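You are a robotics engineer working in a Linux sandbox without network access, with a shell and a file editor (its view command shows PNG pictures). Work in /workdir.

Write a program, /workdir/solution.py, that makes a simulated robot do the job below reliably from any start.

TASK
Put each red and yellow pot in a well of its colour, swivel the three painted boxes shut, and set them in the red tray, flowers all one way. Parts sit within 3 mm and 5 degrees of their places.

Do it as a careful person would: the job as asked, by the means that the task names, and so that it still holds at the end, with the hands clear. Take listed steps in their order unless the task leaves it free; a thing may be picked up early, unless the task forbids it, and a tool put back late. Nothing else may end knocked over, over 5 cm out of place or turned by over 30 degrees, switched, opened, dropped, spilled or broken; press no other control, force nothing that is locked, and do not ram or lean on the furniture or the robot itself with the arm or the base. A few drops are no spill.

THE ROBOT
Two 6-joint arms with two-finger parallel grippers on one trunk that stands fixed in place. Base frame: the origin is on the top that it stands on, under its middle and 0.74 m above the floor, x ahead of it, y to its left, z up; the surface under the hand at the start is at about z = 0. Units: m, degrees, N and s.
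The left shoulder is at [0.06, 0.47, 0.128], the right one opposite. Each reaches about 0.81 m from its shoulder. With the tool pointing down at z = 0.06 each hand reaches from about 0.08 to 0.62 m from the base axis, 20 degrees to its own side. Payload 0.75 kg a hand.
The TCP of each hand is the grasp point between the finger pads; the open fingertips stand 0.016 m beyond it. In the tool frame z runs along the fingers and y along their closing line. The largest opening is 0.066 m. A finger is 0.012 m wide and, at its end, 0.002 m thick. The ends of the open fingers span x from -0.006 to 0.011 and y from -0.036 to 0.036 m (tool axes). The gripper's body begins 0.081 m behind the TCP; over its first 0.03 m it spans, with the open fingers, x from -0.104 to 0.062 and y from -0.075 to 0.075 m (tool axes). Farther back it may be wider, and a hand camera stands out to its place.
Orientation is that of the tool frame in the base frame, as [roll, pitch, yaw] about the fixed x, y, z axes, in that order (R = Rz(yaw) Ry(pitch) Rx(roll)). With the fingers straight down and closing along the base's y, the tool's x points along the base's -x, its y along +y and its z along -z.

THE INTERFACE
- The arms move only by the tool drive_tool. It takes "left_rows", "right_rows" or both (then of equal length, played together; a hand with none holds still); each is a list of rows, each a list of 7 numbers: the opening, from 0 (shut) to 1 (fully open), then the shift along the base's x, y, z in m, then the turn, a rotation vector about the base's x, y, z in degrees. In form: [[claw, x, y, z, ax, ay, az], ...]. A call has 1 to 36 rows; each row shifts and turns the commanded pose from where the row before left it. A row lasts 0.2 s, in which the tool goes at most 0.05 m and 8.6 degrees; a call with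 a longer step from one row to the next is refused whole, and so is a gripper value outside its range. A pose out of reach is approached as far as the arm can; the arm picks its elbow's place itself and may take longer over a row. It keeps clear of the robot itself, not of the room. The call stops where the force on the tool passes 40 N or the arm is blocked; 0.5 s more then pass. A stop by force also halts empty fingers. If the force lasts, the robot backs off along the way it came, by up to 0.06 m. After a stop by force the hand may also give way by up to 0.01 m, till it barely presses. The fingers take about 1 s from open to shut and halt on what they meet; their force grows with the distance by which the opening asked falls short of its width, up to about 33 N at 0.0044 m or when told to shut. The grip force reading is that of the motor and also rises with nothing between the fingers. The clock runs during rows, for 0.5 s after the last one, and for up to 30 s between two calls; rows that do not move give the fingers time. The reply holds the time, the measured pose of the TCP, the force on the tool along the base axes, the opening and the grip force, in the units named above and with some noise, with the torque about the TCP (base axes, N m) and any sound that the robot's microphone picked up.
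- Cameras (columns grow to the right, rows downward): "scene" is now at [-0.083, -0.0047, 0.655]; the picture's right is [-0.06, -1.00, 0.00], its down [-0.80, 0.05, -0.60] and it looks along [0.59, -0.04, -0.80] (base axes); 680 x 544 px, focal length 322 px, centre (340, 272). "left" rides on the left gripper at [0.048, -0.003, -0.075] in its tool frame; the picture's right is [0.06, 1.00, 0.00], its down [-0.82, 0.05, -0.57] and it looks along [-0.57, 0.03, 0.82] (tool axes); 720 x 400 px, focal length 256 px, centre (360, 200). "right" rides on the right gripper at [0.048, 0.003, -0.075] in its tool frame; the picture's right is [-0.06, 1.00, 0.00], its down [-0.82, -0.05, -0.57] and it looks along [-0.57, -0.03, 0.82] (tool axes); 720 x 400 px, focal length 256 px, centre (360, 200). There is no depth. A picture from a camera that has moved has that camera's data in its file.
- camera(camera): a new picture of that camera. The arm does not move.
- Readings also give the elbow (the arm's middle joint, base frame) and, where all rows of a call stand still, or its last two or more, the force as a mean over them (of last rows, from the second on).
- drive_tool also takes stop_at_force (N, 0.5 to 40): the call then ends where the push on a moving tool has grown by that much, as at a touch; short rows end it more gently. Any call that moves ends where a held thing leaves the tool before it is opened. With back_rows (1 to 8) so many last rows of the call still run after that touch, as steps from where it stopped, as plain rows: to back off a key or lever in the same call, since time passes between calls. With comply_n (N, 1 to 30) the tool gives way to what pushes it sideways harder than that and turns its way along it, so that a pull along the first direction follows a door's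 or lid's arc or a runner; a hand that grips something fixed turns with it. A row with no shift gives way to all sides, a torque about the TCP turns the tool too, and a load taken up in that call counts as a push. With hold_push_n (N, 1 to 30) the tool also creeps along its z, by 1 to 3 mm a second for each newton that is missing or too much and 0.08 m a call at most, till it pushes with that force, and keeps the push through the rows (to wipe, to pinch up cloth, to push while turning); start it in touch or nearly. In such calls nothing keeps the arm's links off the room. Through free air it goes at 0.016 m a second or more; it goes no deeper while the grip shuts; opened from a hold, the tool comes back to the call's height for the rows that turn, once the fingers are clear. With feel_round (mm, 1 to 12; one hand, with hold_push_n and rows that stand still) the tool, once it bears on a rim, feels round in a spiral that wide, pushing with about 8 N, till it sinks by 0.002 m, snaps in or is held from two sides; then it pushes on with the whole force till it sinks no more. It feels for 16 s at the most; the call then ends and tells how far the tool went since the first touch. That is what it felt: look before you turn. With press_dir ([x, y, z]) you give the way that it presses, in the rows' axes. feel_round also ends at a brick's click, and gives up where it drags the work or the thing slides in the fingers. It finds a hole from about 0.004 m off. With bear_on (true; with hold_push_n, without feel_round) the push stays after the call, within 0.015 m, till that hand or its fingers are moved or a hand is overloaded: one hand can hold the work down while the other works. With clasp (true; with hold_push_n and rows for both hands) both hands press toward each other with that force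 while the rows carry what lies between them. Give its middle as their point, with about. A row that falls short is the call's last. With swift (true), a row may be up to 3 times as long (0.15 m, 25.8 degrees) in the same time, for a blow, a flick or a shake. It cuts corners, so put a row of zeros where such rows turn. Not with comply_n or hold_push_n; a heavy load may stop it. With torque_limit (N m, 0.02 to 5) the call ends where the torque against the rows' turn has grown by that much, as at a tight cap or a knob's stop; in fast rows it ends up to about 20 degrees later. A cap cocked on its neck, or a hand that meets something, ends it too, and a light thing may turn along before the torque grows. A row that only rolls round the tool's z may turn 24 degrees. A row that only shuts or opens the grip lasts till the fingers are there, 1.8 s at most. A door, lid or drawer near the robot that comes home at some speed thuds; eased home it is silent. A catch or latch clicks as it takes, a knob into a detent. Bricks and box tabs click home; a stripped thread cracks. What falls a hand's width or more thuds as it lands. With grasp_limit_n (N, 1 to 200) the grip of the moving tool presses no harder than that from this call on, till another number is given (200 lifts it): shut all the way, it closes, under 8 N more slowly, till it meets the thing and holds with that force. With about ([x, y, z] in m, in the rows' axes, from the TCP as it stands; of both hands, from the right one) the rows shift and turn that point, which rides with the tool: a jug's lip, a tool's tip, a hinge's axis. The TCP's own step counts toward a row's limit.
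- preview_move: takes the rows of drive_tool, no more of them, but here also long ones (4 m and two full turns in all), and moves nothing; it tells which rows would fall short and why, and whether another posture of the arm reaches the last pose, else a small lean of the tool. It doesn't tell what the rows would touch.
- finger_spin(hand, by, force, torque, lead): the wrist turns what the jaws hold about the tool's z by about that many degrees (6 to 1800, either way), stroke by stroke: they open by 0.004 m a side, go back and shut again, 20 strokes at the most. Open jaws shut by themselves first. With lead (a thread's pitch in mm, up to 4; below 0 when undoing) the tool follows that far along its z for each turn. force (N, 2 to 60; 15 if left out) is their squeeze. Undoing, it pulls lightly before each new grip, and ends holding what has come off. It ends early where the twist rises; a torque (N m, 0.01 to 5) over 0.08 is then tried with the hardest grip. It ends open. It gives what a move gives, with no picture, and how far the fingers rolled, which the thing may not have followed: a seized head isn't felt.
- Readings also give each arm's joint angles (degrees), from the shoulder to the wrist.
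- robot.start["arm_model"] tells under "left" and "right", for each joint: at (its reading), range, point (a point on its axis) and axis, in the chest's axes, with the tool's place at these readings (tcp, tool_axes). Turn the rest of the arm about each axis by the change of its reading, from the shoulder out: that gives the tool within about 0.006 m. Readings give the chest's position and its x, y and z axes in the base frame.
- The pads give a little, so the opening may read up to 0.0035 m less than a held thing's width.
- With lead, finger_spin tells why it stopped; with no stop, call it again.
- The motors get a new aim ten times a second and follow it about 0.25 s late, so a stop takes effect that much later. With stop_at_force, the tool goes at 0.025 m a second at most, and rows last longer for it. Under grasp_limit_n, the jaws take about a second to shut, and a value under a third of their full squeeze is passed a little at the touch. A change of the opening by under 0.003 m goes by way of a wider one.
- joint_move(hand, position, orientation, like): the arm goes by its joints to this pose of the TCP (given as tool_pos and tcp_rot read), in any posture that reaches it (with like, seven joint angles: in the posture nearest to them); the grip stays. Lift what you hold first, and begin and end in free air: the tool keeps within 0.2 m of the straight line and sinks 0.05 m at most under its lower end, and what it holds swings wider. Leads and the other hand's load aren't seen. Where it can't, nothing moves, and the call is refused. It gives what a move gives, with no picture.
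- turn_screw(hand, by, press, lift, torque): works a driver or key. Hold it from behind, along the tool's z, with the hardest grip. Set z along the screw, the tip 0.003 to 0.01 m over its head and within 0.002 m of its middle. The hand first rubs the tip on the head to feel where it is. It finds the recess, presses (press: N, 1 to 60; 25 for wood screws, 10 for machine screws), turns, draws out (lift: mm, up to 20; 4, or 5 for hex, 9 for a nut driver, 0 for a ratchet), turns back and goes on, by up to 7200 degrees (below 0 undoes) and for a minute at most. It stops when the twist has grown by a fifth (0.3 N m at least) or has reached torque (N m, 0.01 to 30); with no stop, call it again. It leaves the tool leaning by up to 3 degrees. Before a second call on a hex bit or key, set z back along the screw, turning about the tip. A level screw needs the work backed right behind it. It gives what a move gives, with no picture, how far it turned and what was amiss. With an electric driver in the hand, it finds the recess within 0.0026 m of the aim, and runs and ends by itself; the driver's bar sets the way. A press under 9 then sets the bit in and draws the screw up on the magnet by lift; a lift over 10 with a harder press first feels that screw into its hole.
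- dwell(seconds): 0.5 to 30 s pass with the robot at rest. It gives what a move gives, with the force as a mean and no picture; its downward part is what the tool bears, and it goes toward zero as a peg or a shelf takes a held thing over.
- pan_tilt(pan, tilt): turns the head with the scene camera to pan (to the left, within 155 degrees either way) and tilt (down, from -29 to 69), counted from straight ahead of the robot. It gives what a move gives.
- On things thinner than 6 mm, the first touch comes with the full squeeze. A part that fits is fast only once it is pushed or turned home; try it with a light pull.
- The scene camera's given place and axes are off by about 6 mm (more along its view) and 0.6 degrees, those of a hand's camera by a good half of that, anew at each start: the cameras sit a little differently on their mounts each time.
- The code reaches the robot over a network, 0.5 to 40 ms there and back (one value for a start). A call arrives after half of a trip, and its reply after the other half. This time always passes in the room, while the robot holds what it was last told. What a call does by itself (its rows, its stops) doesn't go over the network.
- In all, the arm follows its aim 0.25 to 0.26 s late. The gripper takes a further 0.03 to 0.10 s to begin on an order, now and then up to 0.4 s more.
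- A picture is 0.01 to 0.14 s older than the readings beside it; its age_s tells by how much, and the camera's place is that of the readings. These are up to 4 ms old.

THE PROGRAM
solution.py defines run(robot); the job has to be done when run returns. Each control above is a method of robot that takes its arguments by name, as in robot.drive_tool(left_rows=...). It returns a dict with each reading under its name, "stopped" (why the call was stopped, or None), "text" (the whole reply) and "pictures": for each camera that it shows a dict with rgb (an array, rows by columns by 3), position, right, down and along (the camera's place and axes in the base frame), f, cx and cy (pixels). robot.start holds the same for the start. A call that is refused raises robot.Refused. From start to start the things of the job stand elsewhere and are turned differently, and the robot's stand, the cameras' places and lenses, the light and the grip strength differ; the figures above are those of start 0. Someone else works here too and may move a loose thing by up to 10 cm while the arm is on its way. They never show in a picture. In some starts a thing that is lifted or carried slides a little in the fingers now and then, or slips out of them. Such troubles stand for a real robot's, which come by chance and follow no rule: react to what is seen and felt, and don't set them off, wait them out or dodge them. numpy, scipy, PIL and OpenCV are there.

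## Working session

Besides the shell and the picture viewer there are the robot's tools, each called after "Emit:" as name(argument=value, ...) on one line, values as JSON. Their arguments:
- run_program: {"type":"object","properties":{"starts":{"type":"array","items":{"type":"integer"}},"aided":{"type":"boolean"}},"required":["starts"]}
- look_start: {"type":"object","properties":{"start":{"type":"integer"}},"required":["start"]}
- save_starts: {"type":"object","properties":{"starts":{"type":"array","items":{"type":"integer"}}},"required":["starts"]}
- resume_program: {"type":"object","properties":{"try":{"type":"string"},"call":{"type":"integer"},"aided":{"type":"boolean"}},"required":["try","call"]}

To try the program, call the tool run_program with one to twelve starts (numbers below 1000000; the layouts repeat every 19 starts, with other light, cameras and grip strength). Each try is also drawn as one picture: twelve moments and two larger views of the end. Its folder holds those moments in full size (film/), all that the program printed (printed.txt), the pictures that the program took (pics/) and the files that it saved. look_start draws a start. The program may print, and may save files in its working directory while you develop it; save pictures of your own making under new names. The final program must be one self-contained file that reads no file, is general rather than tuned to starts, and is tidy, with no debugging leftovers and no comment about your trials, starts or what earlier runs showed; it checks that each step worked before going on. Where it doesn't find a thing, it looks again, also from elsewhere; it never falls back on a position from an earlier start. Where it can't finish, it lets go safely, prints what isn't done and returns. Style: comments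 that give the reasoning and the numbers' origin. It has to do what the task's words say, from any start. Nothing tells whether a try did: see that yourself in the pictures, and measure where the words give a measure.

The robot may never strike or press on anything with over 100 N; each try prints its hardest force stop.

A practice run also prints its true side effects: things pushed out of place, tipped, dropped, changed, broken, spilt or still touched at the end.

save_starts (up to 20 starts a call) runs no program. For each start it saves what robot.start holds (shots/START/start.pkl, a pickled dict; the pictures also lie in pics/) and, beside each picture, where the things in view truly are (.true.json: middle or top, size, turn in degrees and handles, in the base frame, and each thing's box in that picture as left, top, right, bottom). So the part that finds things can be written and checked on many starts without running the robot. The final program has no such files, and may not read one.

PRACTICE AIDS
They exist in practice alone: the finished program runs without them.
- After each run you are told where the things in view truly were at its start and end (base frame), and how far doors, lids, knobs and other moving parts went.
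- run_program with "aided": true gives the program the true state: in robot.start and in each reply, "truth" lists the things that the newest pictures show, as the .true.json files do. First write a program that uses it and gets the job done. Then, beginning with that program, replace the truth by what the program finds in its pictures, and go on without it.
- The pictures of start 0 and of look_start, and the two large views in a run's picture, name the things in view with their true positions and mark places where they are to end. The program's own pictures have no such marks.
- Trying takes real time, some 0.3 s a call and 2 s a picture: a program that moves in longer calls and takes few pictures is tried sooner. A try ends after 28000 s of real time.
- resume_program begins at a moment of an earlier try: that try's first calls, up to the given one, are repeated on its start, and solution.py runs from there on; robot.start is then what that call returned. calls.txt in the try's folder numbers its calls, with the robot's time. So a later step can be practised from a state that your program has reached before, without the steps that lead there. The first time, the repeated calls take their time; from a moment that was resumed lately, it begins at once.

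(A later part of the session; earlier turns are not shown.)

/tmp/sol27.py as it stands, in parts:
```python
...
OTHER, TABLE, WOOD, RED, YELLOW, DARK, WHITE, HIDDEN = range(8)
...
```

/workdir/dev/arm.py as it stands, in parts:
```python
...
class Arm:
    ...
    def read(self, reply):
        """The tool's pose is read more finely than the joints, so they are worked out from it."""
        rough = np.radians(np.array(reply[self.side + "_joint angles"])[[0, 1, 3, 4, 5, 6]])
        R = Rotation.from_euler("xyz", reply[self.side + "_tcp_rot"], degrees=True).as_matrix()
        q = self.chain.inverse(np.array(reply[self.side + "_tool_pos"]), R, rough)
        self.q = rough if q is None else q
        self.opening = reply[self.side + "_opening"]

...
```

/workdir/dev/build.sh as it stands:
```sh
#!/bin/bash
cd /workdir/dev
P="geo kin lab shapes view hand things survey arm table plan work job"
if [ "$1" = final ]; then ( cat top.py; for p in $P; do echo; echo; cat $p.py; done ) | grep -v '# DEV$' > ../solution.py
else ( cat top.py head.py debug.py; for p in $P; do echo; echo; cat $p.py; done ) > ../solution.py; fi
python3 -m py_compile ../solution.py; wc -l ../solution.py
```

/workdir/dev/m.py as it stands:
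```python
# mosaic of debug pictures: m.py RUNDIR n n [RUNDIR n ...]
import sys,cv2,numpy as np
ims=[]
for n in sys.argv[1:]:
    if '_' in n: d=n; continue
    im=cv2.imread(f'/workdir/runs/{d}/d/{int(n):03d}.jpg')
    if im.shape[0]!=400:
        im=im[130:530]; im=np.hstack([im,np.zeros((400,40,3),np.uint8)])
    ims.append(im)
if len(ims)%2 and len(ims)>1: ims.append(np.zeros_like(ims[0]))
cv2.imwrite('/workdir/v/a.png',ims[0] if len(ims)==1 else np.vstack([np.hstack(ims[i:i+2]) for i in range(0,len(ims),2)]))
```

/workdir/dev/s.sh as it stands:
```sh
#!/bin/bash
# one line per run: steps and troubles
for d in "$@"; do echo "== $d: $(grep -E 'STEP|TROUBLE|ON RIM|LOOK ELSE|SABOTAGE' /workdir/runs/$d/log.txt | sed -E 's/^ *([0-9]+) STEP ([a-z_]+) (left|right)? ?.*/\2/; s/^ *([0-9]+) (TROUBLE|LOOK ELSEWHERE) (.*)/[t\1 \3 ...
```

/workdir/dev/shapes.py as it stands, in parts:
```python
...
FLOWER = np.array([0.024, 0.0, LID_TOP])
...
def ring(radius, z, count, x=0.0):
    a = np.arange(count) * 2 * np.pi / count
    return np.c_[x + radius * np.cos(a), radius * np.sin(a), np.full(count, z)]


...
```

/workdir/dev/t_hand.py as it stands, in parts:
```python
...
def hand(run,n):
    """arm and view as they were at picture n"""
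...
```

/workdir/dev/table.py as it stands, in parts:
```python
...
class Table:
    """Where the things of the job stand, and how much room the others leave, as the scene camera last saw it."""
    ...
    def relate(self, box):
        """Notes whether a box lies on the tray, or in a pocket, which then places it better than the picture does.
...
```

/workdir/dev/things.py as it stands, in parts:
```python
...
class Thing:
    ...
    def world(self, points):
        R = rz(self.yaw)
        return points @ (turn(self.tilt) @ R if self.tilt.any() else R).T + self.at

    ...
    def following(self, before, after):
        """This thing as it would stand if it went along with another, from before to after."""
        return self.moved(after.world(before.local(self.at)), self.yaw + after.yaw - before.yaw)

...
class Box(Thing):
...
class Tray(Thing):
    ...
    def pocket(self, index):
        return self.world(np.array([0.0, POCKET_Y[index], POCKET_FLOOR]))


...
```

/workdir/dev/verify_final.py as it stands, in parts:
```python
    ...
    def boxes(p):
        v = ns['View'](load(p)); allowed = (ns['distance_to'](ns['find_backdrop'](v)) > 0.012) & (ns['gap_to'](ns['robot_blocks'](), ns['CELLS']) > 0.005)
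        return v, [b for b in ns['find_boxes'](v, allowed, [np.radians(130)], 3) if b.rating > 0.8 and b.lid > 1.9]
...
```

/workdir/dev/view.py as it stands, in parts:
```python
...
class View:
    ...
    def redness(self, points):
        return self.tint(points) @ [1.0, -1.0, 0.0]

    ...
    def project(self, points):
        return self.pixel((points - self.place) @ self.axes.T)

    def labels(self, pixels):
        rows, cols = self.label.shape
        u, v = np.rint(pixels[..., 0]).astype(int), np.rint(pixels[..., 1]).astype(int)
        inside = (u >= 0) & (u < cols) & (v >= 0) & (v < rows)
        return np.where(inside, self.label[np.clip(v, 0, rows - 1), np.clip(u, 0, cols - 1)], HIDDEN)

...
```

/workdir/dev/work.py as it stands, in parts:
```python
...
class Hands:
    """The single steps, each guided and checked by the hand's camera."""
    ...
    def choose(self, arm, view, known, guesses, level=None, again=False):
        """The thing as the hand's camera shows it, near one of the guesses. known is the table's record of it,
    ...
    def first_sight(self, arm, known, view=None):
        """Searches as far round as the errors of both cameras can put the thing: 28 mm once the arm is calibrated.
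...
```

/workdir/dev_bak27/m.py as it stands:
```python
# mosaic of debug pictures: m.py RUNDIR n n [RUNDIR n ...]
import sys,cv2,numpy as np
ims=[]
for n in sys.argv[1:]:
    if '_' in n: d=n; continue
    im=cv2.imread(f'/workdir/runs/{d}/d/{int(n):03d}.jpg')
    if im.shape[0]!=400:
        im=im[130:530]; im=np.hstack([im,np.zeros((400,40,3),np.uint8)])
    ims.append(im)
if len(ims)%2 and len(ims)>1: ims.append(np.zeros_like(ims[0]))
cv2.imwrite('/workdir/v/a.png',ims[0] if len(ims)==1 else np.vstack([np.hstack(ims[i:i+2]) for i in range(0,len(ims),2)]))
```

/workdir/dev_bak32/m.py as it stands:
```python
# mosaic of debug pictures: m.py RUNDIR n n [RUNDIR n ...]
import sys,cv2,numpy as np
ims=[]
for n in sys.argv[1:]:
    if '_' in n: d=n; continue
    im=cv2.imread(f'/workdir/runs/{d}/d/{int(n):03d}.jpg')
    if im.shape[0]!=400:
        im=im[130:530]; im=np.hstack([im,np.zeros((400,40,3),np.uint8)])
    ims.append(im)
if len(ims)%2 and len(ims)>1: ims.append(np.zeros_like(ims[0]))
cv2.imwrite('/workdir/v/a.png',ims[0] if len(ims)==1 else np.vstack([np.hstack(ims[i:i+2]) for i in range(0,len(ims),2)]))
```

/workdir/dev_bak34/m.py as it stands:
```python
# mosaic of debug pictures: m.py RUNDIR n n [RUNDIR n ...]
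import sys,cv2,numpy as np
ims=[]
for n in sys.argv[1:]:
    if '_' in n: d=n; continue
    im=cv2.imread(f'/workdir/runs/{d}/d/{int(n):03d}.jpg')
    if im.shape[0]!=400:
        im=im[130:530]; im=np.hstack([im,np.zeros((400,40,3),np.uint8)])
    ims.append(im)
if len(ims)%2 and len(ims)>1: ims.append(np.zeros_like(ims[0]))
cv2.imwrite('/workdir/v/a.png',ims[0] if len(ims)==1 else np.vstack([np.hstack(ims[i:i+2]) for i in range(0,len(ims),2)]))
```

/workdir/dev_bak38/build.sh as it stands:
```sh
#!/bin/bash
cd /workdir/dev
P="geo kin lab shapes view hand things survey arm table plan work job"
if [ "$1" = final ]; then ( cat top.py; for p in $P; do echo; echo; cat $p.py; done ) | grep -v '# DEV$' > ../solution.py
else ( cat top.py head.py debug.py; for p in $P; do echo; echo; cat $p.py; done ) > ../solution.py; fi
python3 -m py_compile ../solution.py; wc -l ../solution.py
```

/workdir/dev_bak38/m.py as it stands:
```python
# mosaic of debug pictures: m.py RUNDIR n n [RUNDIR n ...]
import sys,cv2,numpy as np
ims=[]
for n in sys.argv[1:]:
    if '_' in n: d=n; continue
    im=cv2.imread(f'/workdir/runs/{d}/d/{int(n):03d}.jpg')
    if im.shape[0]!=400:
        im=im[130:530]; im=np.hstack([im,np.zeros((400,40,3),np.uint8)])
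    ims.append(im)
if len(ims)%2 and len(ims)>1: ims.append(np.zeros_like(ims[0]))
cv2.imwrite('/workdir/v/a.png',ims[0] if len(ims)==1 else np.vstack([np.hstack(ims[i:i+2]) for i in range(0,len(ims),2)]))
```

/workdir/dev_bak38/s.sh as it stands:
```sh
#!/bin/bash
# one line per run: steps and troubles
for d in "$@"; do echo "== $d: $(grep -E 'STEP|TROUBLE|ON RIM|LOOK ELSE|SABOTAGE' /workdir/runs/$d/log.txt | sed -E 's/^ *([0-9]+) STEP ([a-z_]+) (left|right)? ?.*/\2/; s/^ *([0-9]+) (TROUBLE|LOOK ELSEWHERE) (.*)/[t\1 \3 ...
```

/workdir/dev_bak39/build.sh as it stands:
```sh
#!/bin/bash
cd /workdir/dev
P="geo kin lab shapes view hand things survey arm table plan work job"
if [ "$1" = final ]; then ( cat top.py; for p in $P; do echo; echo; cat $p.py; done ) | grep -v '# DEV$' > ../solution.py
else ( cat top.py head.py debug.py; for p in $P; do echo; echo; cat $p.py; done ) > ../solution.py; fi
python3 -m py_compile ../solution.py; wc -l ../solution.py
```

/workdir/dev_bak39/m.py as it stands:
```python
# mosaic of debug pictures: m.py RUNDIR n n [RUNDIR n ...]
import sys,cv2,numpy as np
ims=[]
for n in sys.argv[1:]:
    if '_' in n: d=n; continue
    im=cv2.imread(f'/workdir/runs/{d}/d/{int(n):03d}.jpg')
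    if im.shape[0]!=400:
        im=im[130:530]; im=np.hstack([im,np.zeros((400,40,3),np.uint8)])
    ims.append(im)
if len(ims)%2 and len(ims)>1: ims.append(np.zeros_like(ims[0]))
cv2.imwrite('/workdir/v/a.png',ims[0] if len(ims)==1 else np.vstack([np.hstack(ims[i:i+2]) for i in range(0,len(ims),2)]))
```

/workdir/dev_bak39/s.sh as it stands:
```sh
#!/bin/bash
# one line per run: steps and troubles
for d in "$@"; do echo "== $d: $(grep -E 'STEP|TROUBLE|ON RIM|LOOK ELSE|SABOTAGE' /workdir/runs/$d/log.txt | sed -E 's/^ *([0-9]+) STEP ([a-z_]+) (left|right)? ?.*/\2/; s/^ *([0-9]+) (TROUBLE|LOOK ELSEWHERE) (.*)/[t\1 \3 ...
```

```bash
cd /workdir/dev; cat view.py; cat t_over.py; cat t_hand.py
```

```text
# ---- Pictures: fitting edges and rating colours ----

class View:
    """A picture, its colour classes, and the camera's place and axes (rows: right, down, along)."""

    def __init__(self, picture, place=None, axes=None):
        self.rgb = picture["rgb"].astype(np.float32)
        self.label = classify(self.rgb)
        self.f, self.centre = picture["f"], np.array([picture["cx"] - 0.5, picture["cy"] - 0.5])
        self.place = np.array(picture["position"], float) if place is None else place
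        if axes is None:
            axes = Rotation.from_matrix([picture["right"], picture["down"], picture["along"]]).as_matrix()
        self.axes = axes

    def fringe(self):
        """How far from a thing's edge the colours are pure again: about two pixels, and the search's own coarseness."""
        return 0.0035 + 2.4 * self.place[2] / self.f

    def tint(self, points):
        """Mean logarithm of red, green and blue at these points; NaN if most of them are hidden."""
        at = self.project(points).astype(np.float32)[None]
        colour = cv2.remap(self.rgb, at[..., 0], at[..., 1], cv2.INTER_LINEAR)[0] + 6.0
        seen = self.labels(at[0]) != HIDDEN
        return np.log(colour[seen]).mean(0) if seen.mean() > 0.5 else np.full(3, np.nan)

    def redness(self, points):
        return self.tint(points) @ [1.0, -1.0, 0.0]

    def pixel(self, seen):
        """Pixels of points given in the camera's frame."""
        return self.centre + self.f * seen[..., :2] / np.maximum(seen[..., 2:], 0.005)

    def project(self, points):
        return self.pixel((points - self.place) @ self.axes.T)

    def labels(self, pixels):
        rows, cols = self.label.shape
        u, v = np.rint(pixels[..., 0]).astype(int), np.rint(pixels[..., 1]).astype(int)
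        inside = (u >= 0) & (u < cols) & (v >= 0) & (v < rows)
        return np.where(inside, self.label[np.clip(v, 0, rows - 1), np.clip(u, 0, cols - 1)], HIDDEN)

    def hide(self, polygon, margin=0):
        """Leave this part of the picture out of all further fits and ratings."""
        mask = np.zeros(self.label.shape, np.uint8)
        corners = np.rint(np.clip(polygon, -5000, 5000)).astype(np.int32)
        cv2.fillPoly(mask, [corners], 1)
        if margin:
            cv2.polylines(mask, [corners], True, 1, 2 * margin + 1)
        self.label[mask > 0] = HIDDEN


def hull(pixels):
    """Indices of the outline of a convex body, counter-clockwise as the picture shows it."""
    return cv2.convexHull(pixels.astype(np.float32), clockwise=True, returnPoints=False).ravel()


def within(polygon, pixels, margin=0.0):
    """Which pixels lie in a convex outline (as hull orders it), widened by the margin."""
    side = np.roll(polygon, -1, 0) - polygon
    outward = np.c_[-side[:, 1], side[:, 0]] / (np.linalg.norm(side, axis=1)[:, None] + 1e-9)
    return (pixels @ outward.T - (polygon * outward).sum(1) < margin).all(1)


def among(labels, classes):
    table = np.zeros(8, bool)
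    table[list(classes)] = True
    return table[labels]


# Kinds of edges: (classes just inside, classes just outside, colour weights of which the inside has more).
PALE = (WOOD, WHITE)
VISIBLE = (OTHER, TABLE, WOOD, RED, YELLOW, DARK, WHITE)
EDGES = {
    "wood": (PALE, (TABLE, RED, DARK, OTHER), None),
    "lid": (PALE, VISIBLE, (0.0, 1.0, 0.0)),
    "tray": ((RED,), (TABLE, DARK, OTHER), None),
    "pocket": ((RED, DARK), (RED,), (-1.0, 0.0, 0.0)),
    "stripe": (VISIBLE, (RED,), (0.0, 1.0, 0.0)),
    ("ring", RED): (PALE + (RED,), PALE + (YELLOW,), (1.0, -1.0, 0.0)),
    ("ring", YELLOW): (PALE + (YELLOW,), PALE + (RED,), (0.0, 1.0, -1.0)),
    ("well", RED): (VISIBLE, PALE + (RED,), (-1.0, 1.0, 0.0)),
    ("well", YELLOW): (VISIBLE, PALE + (YELLOW,), (0.0, -1.0, 1.0)),
    ("pot", RED): ((RED,), (TABLE, DARK, OTHER) + PALE, None),
    ("pot", YELLOW): ((YELLOW,), (TABLE, DARK, OTHER, RED) + PALE, None),
    ("lip", RED): ((RED,) + PALE, VISIBLE, (1.0, 0.0, 0.0)),
    ("lip", YELLOW): ((YELLOW,) + PALE, VISIBLE, (1.0, 1.0, 0.0)),
    ("mouth", RED): ((RED, DARK, OTHER), (RED,) + PALE, (-1.0, 0.0, 0.0)),
    ("mouth", YELLOW): ((YELLOW, DARK, OTHER, RED), (YELLOW,) + PALE, (-1.0, -1.0, 0.0)),
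}


def find_edges(view, pixels, normals, kind, reach):
    """Offsets (px, along the normals) of the nearest fitting edges; NaN where there is none."""
    inner, outer, weights = EDGES[kind]
    s = np.arange(-reach - 2.5, reach + 2.51, 0.5)
    at = pixels[:, None] + normals[:, None] * s[:, None]
    colour = cv2.remap(view.rgb, at[..., 0].astype(np.float32), at[..., 1].astype(np.float32), cv2.INTER_LINEAR)
    label = view.labels(at)
    step = colour[:, 3:-7] - colour[:, 7:-3]            # across two pixels
    strength = np.linalg.norm(step, axis=2) if weights is None else step @ np.array(weights)
    gap = 5 if weights is None else 2                   # mixed colours reach 2.5 px, but painted lines are thinner
    count = len(s) - 10
    valid = among(label[:, 5 - gap:5 - gap + count], inner) & among(label[:, 5 + gap:5 + gap + count], outer)
    peak = np.zeros_like(valid)
    peak[:, 1:-1] = (strength[:, 1:-1] >= strength[:, :-2]) & (strength[:, 1:-1] > strength[:, 2:])
    merit = np.where(valid & peak & (strength > 10), np.sqrt(np.abs(strength)) * np.exp(-(s[5:-5] / reach) ** 2), 0.0)
    # A parabola through the best step and its neighbours places the edge between the samples.
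    k = np.clip(merit.argmax(1), 1, count - 2)
    i = np.arange(len(k))
    a, b, c = strength[i, k - 1], strength[i, k], strength[i, k + 1]
    offset = s[5:-5][k] + 0.25 * (a - c) / np.minimum(a - 2 * b + c, -1e-6)
    return np.where(merit[i, k] > 0, offset, np.nan)


def outline(view, solid, seen, spacing):
    """Points and directions along a solid's silhouette, and the silhouette's corners in the picture."""
    order = hull(view.pixel(seen))
    return along(solid[order], spacing), view.pixel(seen[order])


def box_edges(view, R, t, lid, in_pocket):
    """Groups of (kind, points, directions, on the lid) that the camera can see of a box. In a pocket its
    sides are shaded and take on the tray's red, so only the top faces' edges can be relied on."""
    def pixels(points, on_lid=False):
        return view.pixel((swivel(points, lid) if on_lid else points) @ R.T + t)

    (points, ways), body = outline(view, BODY, BODY @ R.T + t, 0.003)
    (lid_points, lid_ways), cover = outline(view, LID, swivel(LID, lid) @ R.T + t, 0.003)
    if in_pocket:
        points, ways = along(BODY[BODY[:, 2] == BOX_TOP], 0.003)
        keep = ~within(cover, pixels(points), 2.0)
        groups = [("lid", points[keep], ways[keep], False), ("lid", *along(LID[LID[:, 2] == LID_TOP], 0.003), True)]
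    else:
        margin = 0.0 if lid < 0.1 else 2.0
        keep, keep_lid = ~within(cover, pixels(points), margin), ~within(body, pixels(lid_points, True), margin)
        groups = [("wood", points[keep], ways[keep], False), ("wood", lid_points[keep_lid], lid_ways[keep_lid], True)]
    for colour, x in WELL_X.items():
        for name, radius in (("ring", RING_R), ("well", WELL_R)):
            points, ways = along(ring(radius, BOX_TOP, 36, x), 0.0035)
            keep = ~within(cover, pixels(points), 3.0)
            groups.append(((name, colour), points[keep], ways[keep], False))
    return groups


def tray_edges(view, R, t):
    spacing = 0.004 if np.linalg.norm(t) > 0.35 else 0.002      # a hand's camera sees only short pieces, but large
    groups = [("tray", *outline(view, TRAY, TRAY @ R.T + t, spacing)[0], False)]
    for y in POCKET_Y:
        groups.append(("pocket", *along(rectangle(POCKET_HALF, TRAY_TOP, (0.0, y)), 1.5 * spacing), False))
    for x in (-STRIPE_X, STRIPE_X):
        groups.append(("stripe", *along(rectangle(STRIPE_HALF, TRAY_TOP, (x, 0.0)), 2 * spacing), False))
    return groups


def rim_edges(pot):
    """The inner and the outer edge of a pot's rim, which is all that shows of it in a well."""
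    return [((name, pot.colour), *along(pot.posed(ring(radius, POT_H, 24)), radius / 3.8), False)
            for name, radius in (("mouth", MOUTH_R), ("lip", RIM_R))]


def pot_edges(view, R, t, pot):
    """The pot's outline, and its mouth if that faces the camera."""
    foot, mouth = pot.posed(np.array([[0.0, 0.0, 0.0], [0.0, 0.0, POT_H]])) @ R.T + t
    body = pot.posed(POT)
    belly = ("pot", pot.colour), *outline(view, body, body @ R.T + t, 0.0025)[0], False
    return [belly, rim_edges(pot)[0]] if unit(foot - mouth) @ unit(mouth) > 0.3 else [belly]


class Fit:
    """Slides a shape's edges onto the picture's. pose(x) gives the shape's (R, t, lid) in the camera's frame;
    x is sought round the guess, with the spread as its covariance, in rounds of ever shorter reach (px).
    share is the part of the edges that fit, and surprise the squared distance from the guess in spreads."""

    def __init__(self, view, edges, pose, guess, spread, reaches):
        self.x, self.found, self.share, self.merit = np.array(guess, float), 0, 0.0, -np.inf
        self.covariance, self.surprise = spread, 0.0
        prior = np.linalg.inv(spread)
        for reach in reaches:
            if not self.match(view, edges, pose, reach):
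                return
            for _ in range(2):
                miss = self.miss(view, pose, self.x)
                J = np.array([self.miss(view, pose, self.x + 1e-5 * e) - miss for e in np.eye(len(guess))]).T / 1e-5
                # Cauchy weights shed wrong edges. Neighbouring edge points err together, by about
                # 0.4 px, so every 5 count as one.
                weight = 1 / (1 + (miss / (0.3 * reach)) ** 2) / (5 * 0.4 ** 2)
                self.covariance = np.linalg.inv(J.T @ (J * weight[:, None]) + prior)
                self.x -= self.covariance @ (J.T @ (weight * miss) + prior @ (self.x - guess))
        self.found = int((np.abs(self.miss(view, pose, self.x)) < 1.0).sum())
        self.share, self.merit = self.found / self.sought, self.found - 0.5 * (self.sought - self.found)
        self.pose, self.surprise = pose(self.x), (self.x - guess) @ prior @ (self.x - guess)

    def match(self, view, edges, pose, reach):
        """Pair the shape's visible edge points with edges in the picture; false if too few pair up."""
        R, t, lid = pose(self.x)
        rows, self.sought = [], 0
        for kind, points, ways, on_lid in edges(view, R, t, lid):
            if not len(points):
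                continue
            a, b = (view.pixel((swivel(p, lid) if on_lid else p) @ R.T + t) for p in (points, points + 1e-4 * ways))
            way = (b - a) / (np.linalg.norm(b - a, axis=1)[:, None] + 1e-12)
            normals = np.c_[-way[:, 1], way[:, 0]]
            open_ = (view.labels(a + 3 * normals) != HIDDEN) & (view.labels(a - 3 * normals) != HIDDEN)
            offset = find_edges(view, a, normals, kind, reach)
            good = open_ & np.isfinite(offset)
            self.sought += int(open_.sum())
            rows.append(np.c_[points, np.full(len(a), on_lid), a + normals * offset[:, None], normals][good])
        self.rows = np.vstack(rows) if rows else np.zeros((0, 8))
        return len(self.rows) >= 8

    def miss(self, view, pose, x):
        """How far (px) each paired point lies from its edge."""
        R, t, lid = pose(x)
        points = np.where(self.rows[:, 3:4] > 0, swivel(self.rows[:, :3], lid), self.rows[:, :3])
        return ((view.pixel(points @ R.T + t) - self.rows[:, 4:6]) * self.rows[:, 6:8]).sum(1)


def reward(**values):
    """A table of what each colour class counts for at a probe."""
    names = dict(other=OTHER, table=TABLE, wood=WOOD, red=RED, yellow=YELLOW, dark=DARK, white=WHITE)
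    table = np.zeros(8, np.float32)
    for name, value in values.items():
        table[names[name]] = value
    return table


ON_BOX = reward(wood=1, white=0.6, yellow=0.3, table=-1, red=-0.5)
BESIDE_BOX = reward(wood=-1, white=-0.3, table=1, red=0.6, yellow=0.3, other=0.3, dark=0.2)


def surround(half, top, gap, spacing):
    """Pairs of points beside a block, at its foot and its top: from any side one of a pair is in view."""
    points = along(rectangle(half + gap, 0.0), spacing)[0]
    return np.stack([points, points + [0, 0, top]], 1)


def box_probes(lid, gap):
    """Groups of (points, reward of each colour class there, weight) by which a box is recognised."""
    def clear(points, lid_too):
        flat = points.reshape(len(points), -1)[:, :3]
        local = swivel(flat, -lid) if lid_too else flat
        return (np.abs(local[:, :2]) > BOX_HALF + 0.6 * gap).any(1)

    rim = along(rectangle(BOX_HALF - 0.003, BOX_TOP), 0.012)[0]
    cover = np.vstack([along(rectangle(BOX_HALF - 0.003, LID_TOP), 0.012)[0], ring(0.012, LID_TOP, 6, -0.02)])
    around, around_lid = surround(BOX_HALF, BOX_TOP, gap, 0.014), surround(BOX_HALF, LID_TOP, gap, 0.014)
    around_lid[:, 0, 2] = BOX_TOP if lid > 0.5 else 0.0
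    around_lid = swivel(around_lid, lid)
    outside = np.vstack([around[clear(around, True)], around_lid[clear(around_lid, False)]])
    groups = [(np.vstack([rim, swivel(cover, lid)])[:, None], ON_BOX, 1.0), (outside, BESIDE_BOX, 1.0),
              (swivel(ring(0.0065, 0.0, 8) + FLOWER, lid)[:, None], reward(red=1, wood=0.2, white=0.1, table=-1), 0.25)]
    for colour, x in WELL_X.items():
        well = np.vstack([ring(0.012, BOX_TOP, 8, x), ring(0.004, BOX_TOP, 3, x)])
        if lid > 1.9 or (lid > 0.9 and colour == RED):
            paint = dict(red=1, yellow=-1) if colour == RED else dict(red=-1, yellow=1)
            groups.append((well[:, None], reward(wood=0.5, other=0.3, white=0.3, table=-1, **paint), 0.25))
    return groups


def tray_probes(gap, taken=()):
    """Its red rim, something else round it, and a pale lid over each pocket that is taken."""
    rim = along(rectangle(TRAY_HALF - 0.003, TRAY_TOP), 0.012)[0]
    groups = [(rim[:, None], reward(red=1, wood=0.2, dark=0.2, table=-1), 1.0),
              (surround(TRAY_HALF, TRAY_TOP, gap, 0.012), reward(red=-1, table=1, wood=0.5, other=0.5, dark=0.2), 1.0)]
    for index in taken:
        lid = along(rectangle(BOX_HALF - 0.002, POCKET_FLOOR + LID_TOP, (0.0, POCKET_Y[index])), 0.008)[0]
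        groups.append((lid[:, None], reward(wood=1, white=0.8, red=-1, table=-1), 0.5))
    return groups


def pot_probes(colour):
    """A disc of its colour, which ends 4 mm beyond the pot's belly."""
    name, other = ("red", "yellow") if colour == RED else ("yellow", "red")
    inside = np.vstack([ring(0.013, POT_H / 2, 14), ring(0.006, POT_H / 2, 6)])
    outside = np.stack([ring(0.0205, 0.002, 20), ring(0.0205, POT_H - 0.002, 20)], 1)
    return [(inside[:, None], reward(table=-1, white=-0.3, **{name: 1, other: -1}), 1.0),
            (outside, reward(table=1, wood=0.4, other=0.5, dark=0.3, **{name: -1, other: 0.5}), 1.0)]


def rate(view, probes, spots, yaw):
    """How well the picture shows the probed shape at each of the spots (n, 3): 1 at best, 0 if unseen."""
    total = np.zeros(len(spots))
    middles = (spots - view.place) @ view.axes.T
    for points, table, weight in probes:
        offsets = points @ (view.axes @ rz(yaw)).T
        total += weight * table[view.labels(view.pixel(middles[:, None, None] + offsets))].max(2).mean(1)
    return total / sum(weight for _, _, weight in probes)


def search(view, probes, spots, yaws):
    """For every spot the best rating and the yaw that gives it."""
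    ratings = np.array([rate(view, probes, spots, yaw) for yaw in yaws])
    return ratings.max(0), np.asarray(yaws)[ratings.argmax(0)]


def grid(centre, radius, spacing, z=0.0):
    """Evenly spaced spots within a circle."""
    steps = np.arange(-int(radius / spacing), int(radius / spacing) + 1) * spacing
    offsets = np.stack(np.meshgrid(steps, steps), -1).reshape(-1, 2)
    offsets = offsets[np.linalg.norm(offsets, axis=1) <= radius + 1e-9]
    return np.c_[offsets + centre[:2], np.full(len(offsets), z)]
# look_over pictures again: lift and tilt of each box, with and without the rolled guesses
exec(open('/workdir/dev/t_hand.py').read())
log = lambda *a: None
dev_fit = lambda *a: None
for run in sorted(sum((glob.glob('/workdir/runs/%s*' % p) for p in sys.argv[1:]), [])):
    run = os.path.basename(run)
    if not os.path.exists(f'/workdir/runs/{run}/log.txt'): continue
    for t in open(f'/workdir/runs/{run}/log.txt').read().split('STEP ')[1:]:
        if not t.startswith('look_over'): continue
        F = [(int(m[1]), m[2], np.array(m[3].split(), float)) for m in re.finditer(r'fit #(\d+) (\S+) share \S+ n \d+ \[(.*)\]', t.split('SURVEY')[0])]
        old = [np.array(m.split(), float) for m in re.findall(r'seat check \[(.*?)\]', t.split('SURVEY')[0])]
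        if len(F) < 2 or not F[0][1].startswith('tray'): continue
        arm, view, r = hand(run, F[0][0]); arm.calibrated = True
        h = Hands.__new__(Hands); h.table = Table(); x = F[0][2]
        h.table.tray = Tray([x[0] / 1000, x[1] / 1000, 0], np.radians(x[2]))
        for _, _, x in F[1:]:
            k = min(range(3), key=lambda i: np.linalg.norm(h.table.tray.pocket(i)[:2] - x[:2] / 1000))
            b = Box(h.table.tray.pocket(k), np.radians(x[2])); b.shut = True; h.table.relate(b); h.table.boxes.append(b)
        if any(b.pocket is None for b in h.table.boxes): continue
        try: tray = h.first_sight(arm, h.table.tray, view)
        except Trouble: continue
        top = rectangle(BOX_HALF, LID_TOP)
        for box, o in zip(h.table.boxes, old):
            e = box.following(h.table.tray, tray); e.lid, e.yaw_spread = 0.0, 0.012; out = []
            for gs in ([e], [e] + e.rolled()):
                try: seen = h.choose(arm, view, box, gs, level=False)
                except Trouble: out += [np.nan] * 5; continue
                miss = (top @ seen.turn.T + seen.at - tray.at) @ tray.turn - tray.local(e.world(top))
                out += [(miss[:, 2] + np.roll(miss[:, 2], 1)).max() * 500, np.linalg.norm(miss.mean(0)[:2]) * 1000, np.degrees((rz(-seen.yaw) @ seen.tilt)[0]), np.degrees(seen.lid), seen.share * 100]
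            print(run[:3], run[9:], F[0][0], '%.1f' % ((o + np.roll(o, 1)).max() / 2), ' '.join('%.1f' % v for v in out), flush=True)
import sys,json,os,re,glob; os.chdir('/tmp'); exec(open('/workdir/solution.py').read())
class Rb: pass
_A={}
def hand(run,n):
    """arm and view as they were at picture n"""
    r=pickle.load(open(f'/workdir/runs/{run}/d/{int(n):03d}.pkl','rb')); pic=dict(r['pic'],rgb=cv2.imdecode(r['png'],1))
    if r['side'] not in _A:
        rb=Rb(); rb.start=pickle.load(open('/workdir/shots/0/start.pkl','rb')); _A[r['side']]=Arm(rb,r['side'])
    a=copy.copy(_A[r['side']]); a.q,a.error,a.doubt,a.opening,a.mount,a.optics=r['q'],r['error'].copy(),r['doubt'],r['opening'],r['mount'],r['optics']; a.shift=np.zeros(3)
    tip,R=a.pose(); a.shift=r['place']-(tip+R@(a.mount-TIP))
    v=View(pic,r['place'],r['axes'])
    for side in (-1,1): v.hide(v.pixel((finger_outline(a.opening,side)-a.mount)@a.optics.T),4)
    os.makedirs('d',exist_ok=True); DEV['n']=int(n); DEV['im']=np.ascontiguousarray(pic['rgb'][...,::-1]).copy(); DEV['name']='/tmp/d/%03d'%int(n)
    return a,v,r
def fits(run):
    for l in open(f'/workdir/runs/{run}/log.txt'):
        m=re.match(r'\s*\d+\s+fit #(\d+) (.*) share (\S+) n (\d+) \[(.*)\]',l)
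        if m: yield int(m[1]),m[2],float(m[3]),int(m[4]),np.array(m[5].split(),float)
```

```bash
cd /workdir/dev; cat shapes.py; cd ../runs; ls -d 041*; ../dev/s.sh 041*4031* | cut -c1-220 | tail -40
```

```text
# ---- The parts ----

# Dimensions of the parts in metres, measured in close pictures. A box's x runs from its yellow
# well to its red one; the lid opens counter-clockwise about the pivot, and its flower ends up at +x.
BOX_HALF = np.array([0.0494, 0.0239])
BOX_TOP, LID_TOP = 0.0263, 0.0327
PIVOT = np.array([-0.0451, -0.0194, 0.0])
LID_OPEN = np.radians(130.0)
LIDS = np.radians([0, 12, 25, 40, 55, 70, 85, 100, 115, 130])       # near enough to each other for an edge fit
AJAR = 0.15         # below this angle a lid stays within the open jaws, and looks shut from afar
TOPPLED_HALF, TOPPLED_TOP = np.array([BOX_HALF[0], LID_TOP / 2]), 2 * BOX_HALF[1]      # a shut box on its side
FLOWER = np.array([0.024, 0.0, LID_TOP])
WELL_X = {RED: 0.0229, YELLOW: -0.0229}
WELL_R, RING_R, WELL_FLOOR = 0.0198, 0.0221, 0.0025
POT_R, POT_H, MOUTH_R, RIM_R = 0.0165, 0.017, 0.0098, 0.013
TRAY_HALF = np.array([0.066, 0.108])               # x along the pockets, y across them
TRAY_TOP, POCKET_FLOOR = 0.016, 0.004
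POCKET_HALF = np.array([0.0507, 0.0253])
POCKET_Y = (-0.068, 0.0, 0.068)
STRIPE_X, STRIPE_HALF = 0.0591, np.array([0.0012, 0.100])


def ring(radius, z, count, x=0.0):
    a = np.arange(count) * 2 * np.pi / count
    return np.c_[x + radius * np.cos(a), radius * np.sin(a), np.full(count, z)]


def rectangle(half, z, centre=(0.0, 0.0), corner=0.0):
    """Counter-clockwise corner points; rounded corners get three points each."""
    points = []
    for k, sign in enumerate([(1, 1), (-1, 1), (-1, -1), (1, -1)]):
        for a in (np.pi / 2 * (k + np.array([0.0, 0.5, 1.0])) if corner else [0.0]):
            points.append(centre + sign * (half - corner) + corner * np.array([np.cos(a), np.sin(a)]))
    return np.c_[points, np.full(len(points), z)]


def prism(half, low, high, corner=0.0):
    return np.vstack([rectangle(half, low, corner=corner), rectangle(half, high, corner=corner)])


def along(polygon, spacing):
    """Points spread along a closed polygon, and the polygon's direction at each."""
    points, directions = [], []
    for a, b in zip(polygon, np.roll(polygon, -1, 0)):
        count = int(round(np.linalg.norm(b - a) / spacing))
        if count:
            points.append(a + (b - a) * ((np.arange(count) + 0.5) / count)[:, None])
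            directions.append(np.tile(unit(b - a), (count, 1)))
    if not points:
        return np.zeros((0, 3)), np.zeros((0, 3))
    return np.vstack(points), np.vstack(directions)


def swivel(points, lid):
    """Points of the shut lid, carried round the pivot to the opening angle."""
    return (points - PIVOT) @ rz(lid).T + PIVOT


BODY = prism(BOX_HALF, 0.0, BOX_TOP)
LID = prism(BOX_HALF + 0.0003, BOX_TOP + 0.0003, LID_TOP, corner=0.004)
TOPPLED = prism(TOPPLED_HALF, 0.0, TOPPLED_TOP)
TRAY = prism(TRAY_HALF, 0.0, TRAY_TOP)
POT = np.vstack([ring(r, z, 40) for r, z in [(0.012, 0.0), (0.015, 0.003), (0.0163, 0.006), (POT_R, 0.0085),
                                             (0.0163, 0.011), (0.015, 0.0145), (RIM_R, POT_H)]])
041_start4028
041_start4029
041_start4030
041_start4031
041_start4032
041_start4033
041_start4040
041_start4042
041_start4044
== 041_start4031: calibrate calibrate fill fill fill fill fill fill shut shut carry_aside shut seat DROP382 [t388 the box slipped out of the left hand ] seat [t398 a lid has come ajar ] carry_aside [t419 the box is not w
```

```bash
cd /workdir/dev; ./build.sh; cat > t_flower.py <<'EOF'
# look_over pictures again: how much redder the flower's end is than the other
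exec(open('/workdir/dev/t_hand.py').read())
log = lambda *a: None
dev_fit = lambda *a: None
for run in sorted(sum((glob.glob('/workdir/runs/%s*' % p) for p in sys.argv[1:]), [])):
    run = os.path.basename(run)
    if not os.path.exists(f'/workdir/runs/{run}/log.txt'): continue
    for t in open(f'/workdir/runs/{run}/log.txt').read().split('STEP ')[1:]:
        if not t.startswith('look_over'): continue
        F = [(int(m[1]), m[2], np.array(m[3].split(), float)) for m in re.finditer(r'fit #(\d+) (\S+) share \S+ n \d+ \[(.*)\]', t.split('SURVEY')[0])]
        if len(F) < 2 or not F[0][1].startswith('tray'): continue
        try: arm, view, r = hand(run, F[0][0])
        except Exception as e: continue
        arm.calibrated = True
        h = Hands.__new__(Hands); h.table = Table(); x = F[0][2]
        h.table.tray = Tray([x[0] / 1000, x[1] / 1000, 0], np.radians(x[2]))
        done = set()
        for _, _, x in F[1:]:
            k = min(range(3), key=lambda i: np.linalg.norm(h.table.tray.pocket(i)[:2] - x[:2] / 1000))
            if k in done: continue
            done.add(k)
            b = Box(h.table.tray.pocket(k), np.radians(x[2])); b.shut = True; h.table.relate(b); h.table.boxes.append(b)
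        if any(b.pocket is None for b in h.table.boxes): continue
        try: tray = h.first_sight(arm, h.table.tray, view)
        except Trouble: continue
        out = []
        for box in h.table.boxes:
            e = box.following(h.table.tray, tray); e.lid, e.yaw_spread = 0.0, 0.012
            try: seen = h.choose(arm, view, box, [e], level=False)
            except Trouble: out.append(np.nan); continue
            petals = ring(0.008, 0.0, 16) + FLOWER
            out.append(view.redness(seen.world(petals)) - view.redness(seen.world(petals * [-1, 1, 1])))
        print(run[:3], run[9:], F[0][0], ' '.join('%.2f' % v for v in out), flush=True)
EOF
timeout 550 python3 t_flower.py 02[3478] 03 041 > /tmp/flower.txt 2>&1; wc -l /tmp/flower.txt; python3 - <<'EOF'
import numpy as np
rows=[l.split() for l in open('/tmp/flower.txt')]
v=[(float(x),r[:3]) for r in rows if r[0].isdigit() for x in r[3:]]
a=np.array([x for x,_ in v]); print(len(a), np.isnan(a).sum(), np.nanpercentile(a,[0,1,2,5,25,50,75,100]))
print(sorted([p for p in v if p[0]==p[0]])[:15]); print([p for p in v if p[0]!=p[0]])
EOF
```

```text
2699 ../solution.py
289 /tmp/flower.txt
559 189 [0.1    0.6169 0.6438 0.7445 0.82   0.91   0.97   1.18  ]
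[(0.1, ['041', '4040', '167']), (0.1, ['041', '4040', '176']), (0.11, ['041', '4040', '193']), (0.61, ['041', '4032', '101']), (0.62, ['037', '4013', '137']), (0.63, ['028', '2013', '103']), (0.63, ['028', '2013', '92']), (0.64, ['028', '2013', '103']), (0.65, ['028', '2013', '103']), (0.65, ['033', '3008', '106']), (0.68, ['027', '2006', '99']), (0.68, ['028', '2013', '83']), (0.69, ['028', '2020', '101']), (0.7, ['027', '2006', '90']), (0.71, ['028', '2013', '92'])]
[(nan, ['023', '1012', '90']), (nan, ['023', '1012', '98']), (nan, ['023', '1012', '98']), (nan, ['023', '1013', '98']), (nan, ['023', '1013', '110']), (nan, ['023', '1014', '76']), (nan, ['023', '1014', '84']), (nan, ['023', '1014', '84']), (nan, ['023', '1015', '85']), (nan, ['023', '1015', '108']), (nan, ['023', '1015', '134']), (nan, ['023', '1015', '134']), (nan, ['023', '1016', '102']), (nan, ['023', '1017', '87']), (nan, ['023', '1017', '95']), (nan, ['023', '1017', '95']), (nan, ['023', '1020', '90']), (nan, ['023', '1020', '100']), (nan, ['023', '1021', '89']), (nan, ['023', '1021', '106']), (nan, ['023', '1021', '106']), (nan, ['023', '1022', '83']), (nan, ['023', '1022', '99']), (nan, ['023', '1022', '99']), (nan, ['023', '1023', '88']), (nan, ['023', '1023', '96']), (nan, ['023', '1023', '96']), (nan, ['023', '1024', '86']), (nan, ['023', '1024', '94']), (nan, ['023', '1024', '94']), (nan, ['024', '1026', '83']), (nan, ['024', '1026', '96']), (nan, ['024', '1026', '96']), (nan, ['024', '1027', '98']), (nan, ['024', '1027', '98']), (nan, ['024', '1029', '94']), (nan, ['024', '1029', '107']), (nan, ['024', '1032', '100']), (nan, ['024', '1032', '108']), (nan, ['024', '1034', '91']), (nan, ['024', '1034', '108']), (nan, ['024', '1034', '108']), (nan, ['024', '1035', '91']), (nan, ['024', '1035', '101']),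 (nan, ['024', '1035', '101']), (nan, ['024', '1037', '98']), (nan, ['024', '1038', '83']), (nan, ['024', '1038', '102']), (nan, ['024', '1038', '110']), (nan, ['024', '1039', '89']), (nan, ['024', '1039', '99']), (nan, ['024', '1039', '112']), (nan, ['024', '1040', '81']), (nan, ['024', '1040', '89']), (nan, ['024', '1040', '89']), (nan, ['024', '1041', '83']), (nan, ['024', '1041', '91']), (nan, ['024', '1041', '91']), (nan, ['024', '1042', '92']), (nan, ['024', '1042', '100']), (nan, ['024', '1042', '100']), (nan, ['027', '2000', '90']), (nan, ['027', '2000', '104']), (nan, ['027', '2000', '104']), (nan, ['027', '2001', '88']), (nan, ['027', '2001', '97']), (nan, ['027', '2002', '78']), (nan, ['027', '2002', '87']), (nan, ['027', '2002', '87']), (nan, ['027', '2003', '87']), (nan, ['027', '2003', '115']), (nan, ['027', '2003', '126']), (nan, ['027', '2004', '89']), (nan, ['027', '2004', '102']), (nan, ['027', '2004', '102']), (nan, ['027', '2005', '94']), (nan, ['027', '2005', '105']), (nan, ['027', '2005', '105']), (nan, ['027', '2007', '96']), (nan, ['027', '2008', '91']), (nan, ['027', '2008', '102']), (nan, ['027', '2008', '102']), (nan, ['027', '2009', '102']), (nan, ['027', '2010', '85']), (nan, ['027', '2010', '94']), (nan, ['027', '2010', '94']), (nan, ['027', '2011', '88']), (nan, ['027', '2011', '97']), (nan, ['027', '2011', '97']), (nan, ['028', '2012', '92']), (nan, ['028', '2012', '103']), (nan, ['028', '2012', '103']), (nan, ['028', '2015', '91']), (nan, ['028', '2015', '105']), (nan, ['028', '2015', '105']), (nan, ['028', '2016', '86']), (nan, ['028', '2016', '97']), (nan, ['028', '2016', '97']), (nan, ['028', '2017', '92']), (nan, ['028', '2017', '92']), (nan, ['028', '2018', '91']), (nan, ['028', '2018', '105']), (nan, ['028', '2018', '105']), (nan, ['028',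 '2019', '96']), (nan, ['028', '2019', '105']), (nan, ['028', '2019', '105']), (nan, ['028', '2020', '92']), (nan, ['028', '2020', '101']), (nan, ['028', '2022', '90']), (nan, ['028', '2022', '104']), (nan, ['028', '2022', '104']), (nan, ['028', '2023', '98']), (nan, ['028', '2023', '109']), (nan, ['033', '3000', '90']), (nan, ['033', '3000', '101']), (nan, ['033', '3000', '101']), (nan, ['033', '3001', '97']), (nan, ['033', '3001', '117']), (nan, ['033', '3001', '128']), (nan, ['033', '3002', '78']), (nan, ['033', '3002', '92']), (nan, ['033', '3002', '92']), (nan, ['033', '3003', '109']), (nan, ['033', '3003', '109']), (nan, ['033', '3004', '83']), (nan, ['033', '3004', '92']), (nan, ['033', '3004', '92']), (nan, ['033', '3006', '97']), (nan, ['033', '3006', '108']), (nan, ['033', '3007', '95']), (nan, ['033', '3007', '109']), (nan, ['033', '3007', '109']), (nan, ['033', '3008', '106']), (nan, ['033', '3009', '80']), (nan, ['033', '3009', '89']), (nan, ['033', '3009', '89']), (nan, ['033', '3010', '87']), (nan, ['033', '3010', '101']), (nan, ['033', '3011', '116']), (nan, ['034', '3006', '32']), (nan, ['034', '3006', '32']), (nan, ['036', '4000', '87']), (nan, ['036', '4000', '106']), (nan, ['036', '4002', '101']), (nan, ['036', '4009', '81']), (nan, ['036', '4009', '95']), (nan, ['036', '4009', '95']), (nan, ['037', '4012', '104']), (nan, ['037', '4013', '141']), (nan, ['037', '4013', '150']), (nan, ['037', '4013', '166']), (nan, ['037', '4014', '96']), (nan, ['037', '4014', '109']), (nan, ['037', '4014', '109']), (nan, ['037', '4015', '99']), (nan, ['037', '4016', '90']), (nan, ['037', '4016', '99']), (nan, ['037', '4016', '99']), (nan, ['037', '4018', '112']), (nan, ['037', '4018', '158']), (nan, ['037', '4018', '171']), (nan, ['037', '4018', '179']), (nan, ['037',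 '4018', '187']), (nan, ['037', '4018', '213']), (nan, ['037', '4019', '99']), (nan, ['037', '4019', '110']), (nan, ['037', '4019', '110']), (nan, ['038', '4022', '96']), (nan, ['038', '4022', '105']), (nan, ['038', '4022', '119']), (nan, ['038', '4023', '85']), (nan, ['038', '4023', '94']), (nan, ['038', '4023', '94']), (nan, ['038', '4024', '142']), (nan, ['038', '4025', '98']), (nan, ['038', '4025', '112']), (nan, ['038', '4026', '105']), (nan, ['038', '4027', '105']), (nan, ['041', '4029', '90']), (nan, ['041', '4029', '105']), (nan, ['041', '4032', '101']), (nan, ['041', '4033', '93']), (nan, ['041', '4033', '107']), (nan, ['041', '4033', '107']), (nan, ['041', '4040', '176']), (nan, ['041', '4040', '193']), (nan, ['041', '4040', '193']), (nan, ['041', '4044', '112']), (nan, ['041', '4044', '121'])]
```

```bash
cd /workdir/dev; python3 m.py 041_start4040 167 176 193 2>&1 | tail -2; cp ../v/a.png ../v/b.png; python3 m.py 041_start4033 93 107 2>&1 | tail -2
```

```text
(no output)
```

View /workdir/v/b.png

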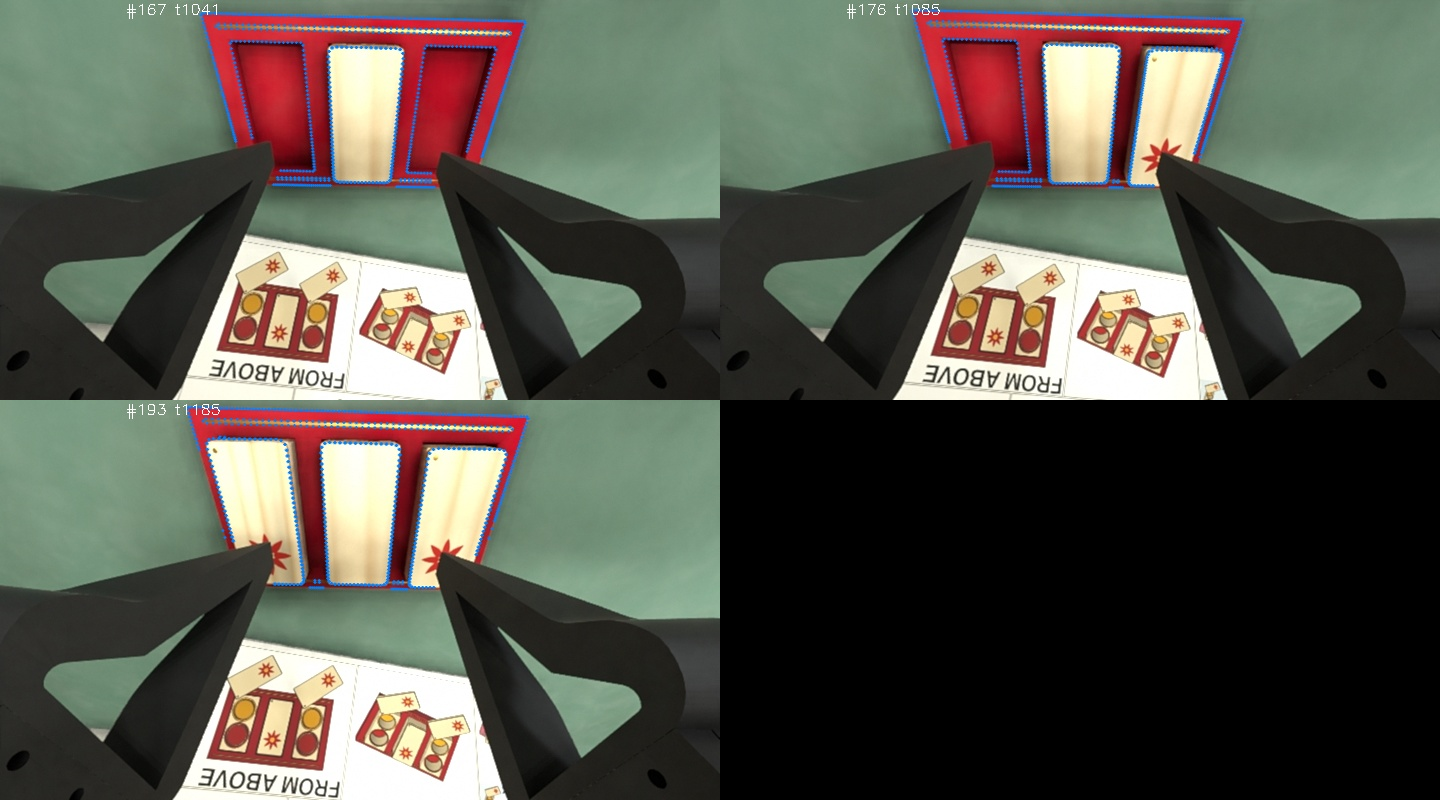

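View /workdir/v/a.png

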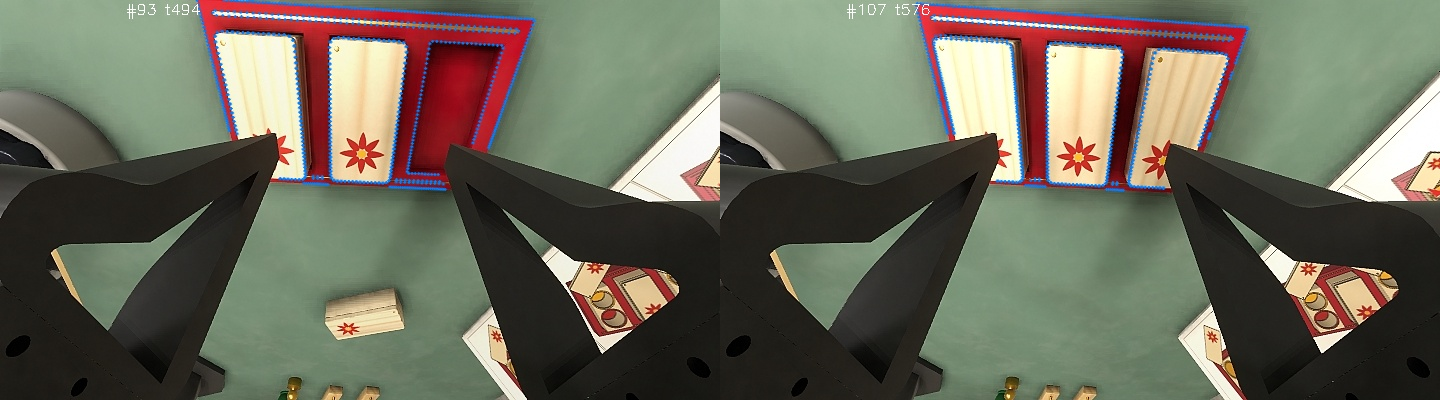

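```bash
cd /workdir/dev; python3 - <<'EOF'
s=open('t_flower.py').read()
s=s.replace("""            petals = ring(0.008, 0.0, 16) + FLOWER
            out.append(view.redness(seen.world(petals)) - view.redness(seen.world(petals * [-1, 1, 1])))
""","""            labels = view.labels(view.project(seen.world(np.vstack([ring(r, 0.0, 32) for r in (0.006, 0.009)]) + FLOWER)))
            out.append('%d/%d' % ((labels == RED).sum(), (labels != HIDDEN).sum()))
""").replace("out.append(np.nan)","out.append('x')").replace("' '.join('%.2f' % v for v in out)","' '.join(out)")
open('t_flower.py','w').write(s)
EOF
timeout 570 python3 t_flower.py 02[3478] 03 041 > /tmp/flower.txt 2>&1; python3 - <<'EOF'
import numpy as np
rows=[l.split() for l in open('/tmp/flower.txt')]
v=[(tuple(map(int,x.split('/'))),r[:3]) for r in rows if r[0].isdigit() for x in r[3:] if x!='x']
a=np.array([x for x,_ in v]); print(len(a), 'visible pct', np.percentile(a[:,1],[0,1,2,5,10,25,50]))
w=[(round(x[0]/x[1],2),x,r) for x,r in v if x[1]>=8]
print(len(w)); print(*sorted(w)[:14],sep='\n')
EOF
```

```text
558 visible pct [ 0.   0.   0.   6.  19.7 64.  64. ]
520
(0.0, (0, 64), ['041', '4040', '167'])
(0.0, (0, 64), ['041', '4040', '176'])
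(0.0, (0, 64), ['041', '4040', '193'])
(0.58, (37, 64), ['037', '4013', '125'])
(0.58, (37, 64), ['041', '4032', '101'])
(0.62, (18, 29), ['038', '4026', '105'])
(0.62, (40, 64), ['027', '2002', '69'])
(0.62, (40, 64), ['027', '2002', '87'])
(0.62, (40, 64), ['038', '4025', '112'])
(0.63, (12, 19), ['024', '1035', '91'])
(0.64, (41, 64), ['033', '3008', '106'])
(0.64, (41, 64), ['033', '3009', '89'])
(0.64, (41, 64), ['038', '4025', '89'])
(0.66, (42, 64), ['023', '1013', '98'])
```

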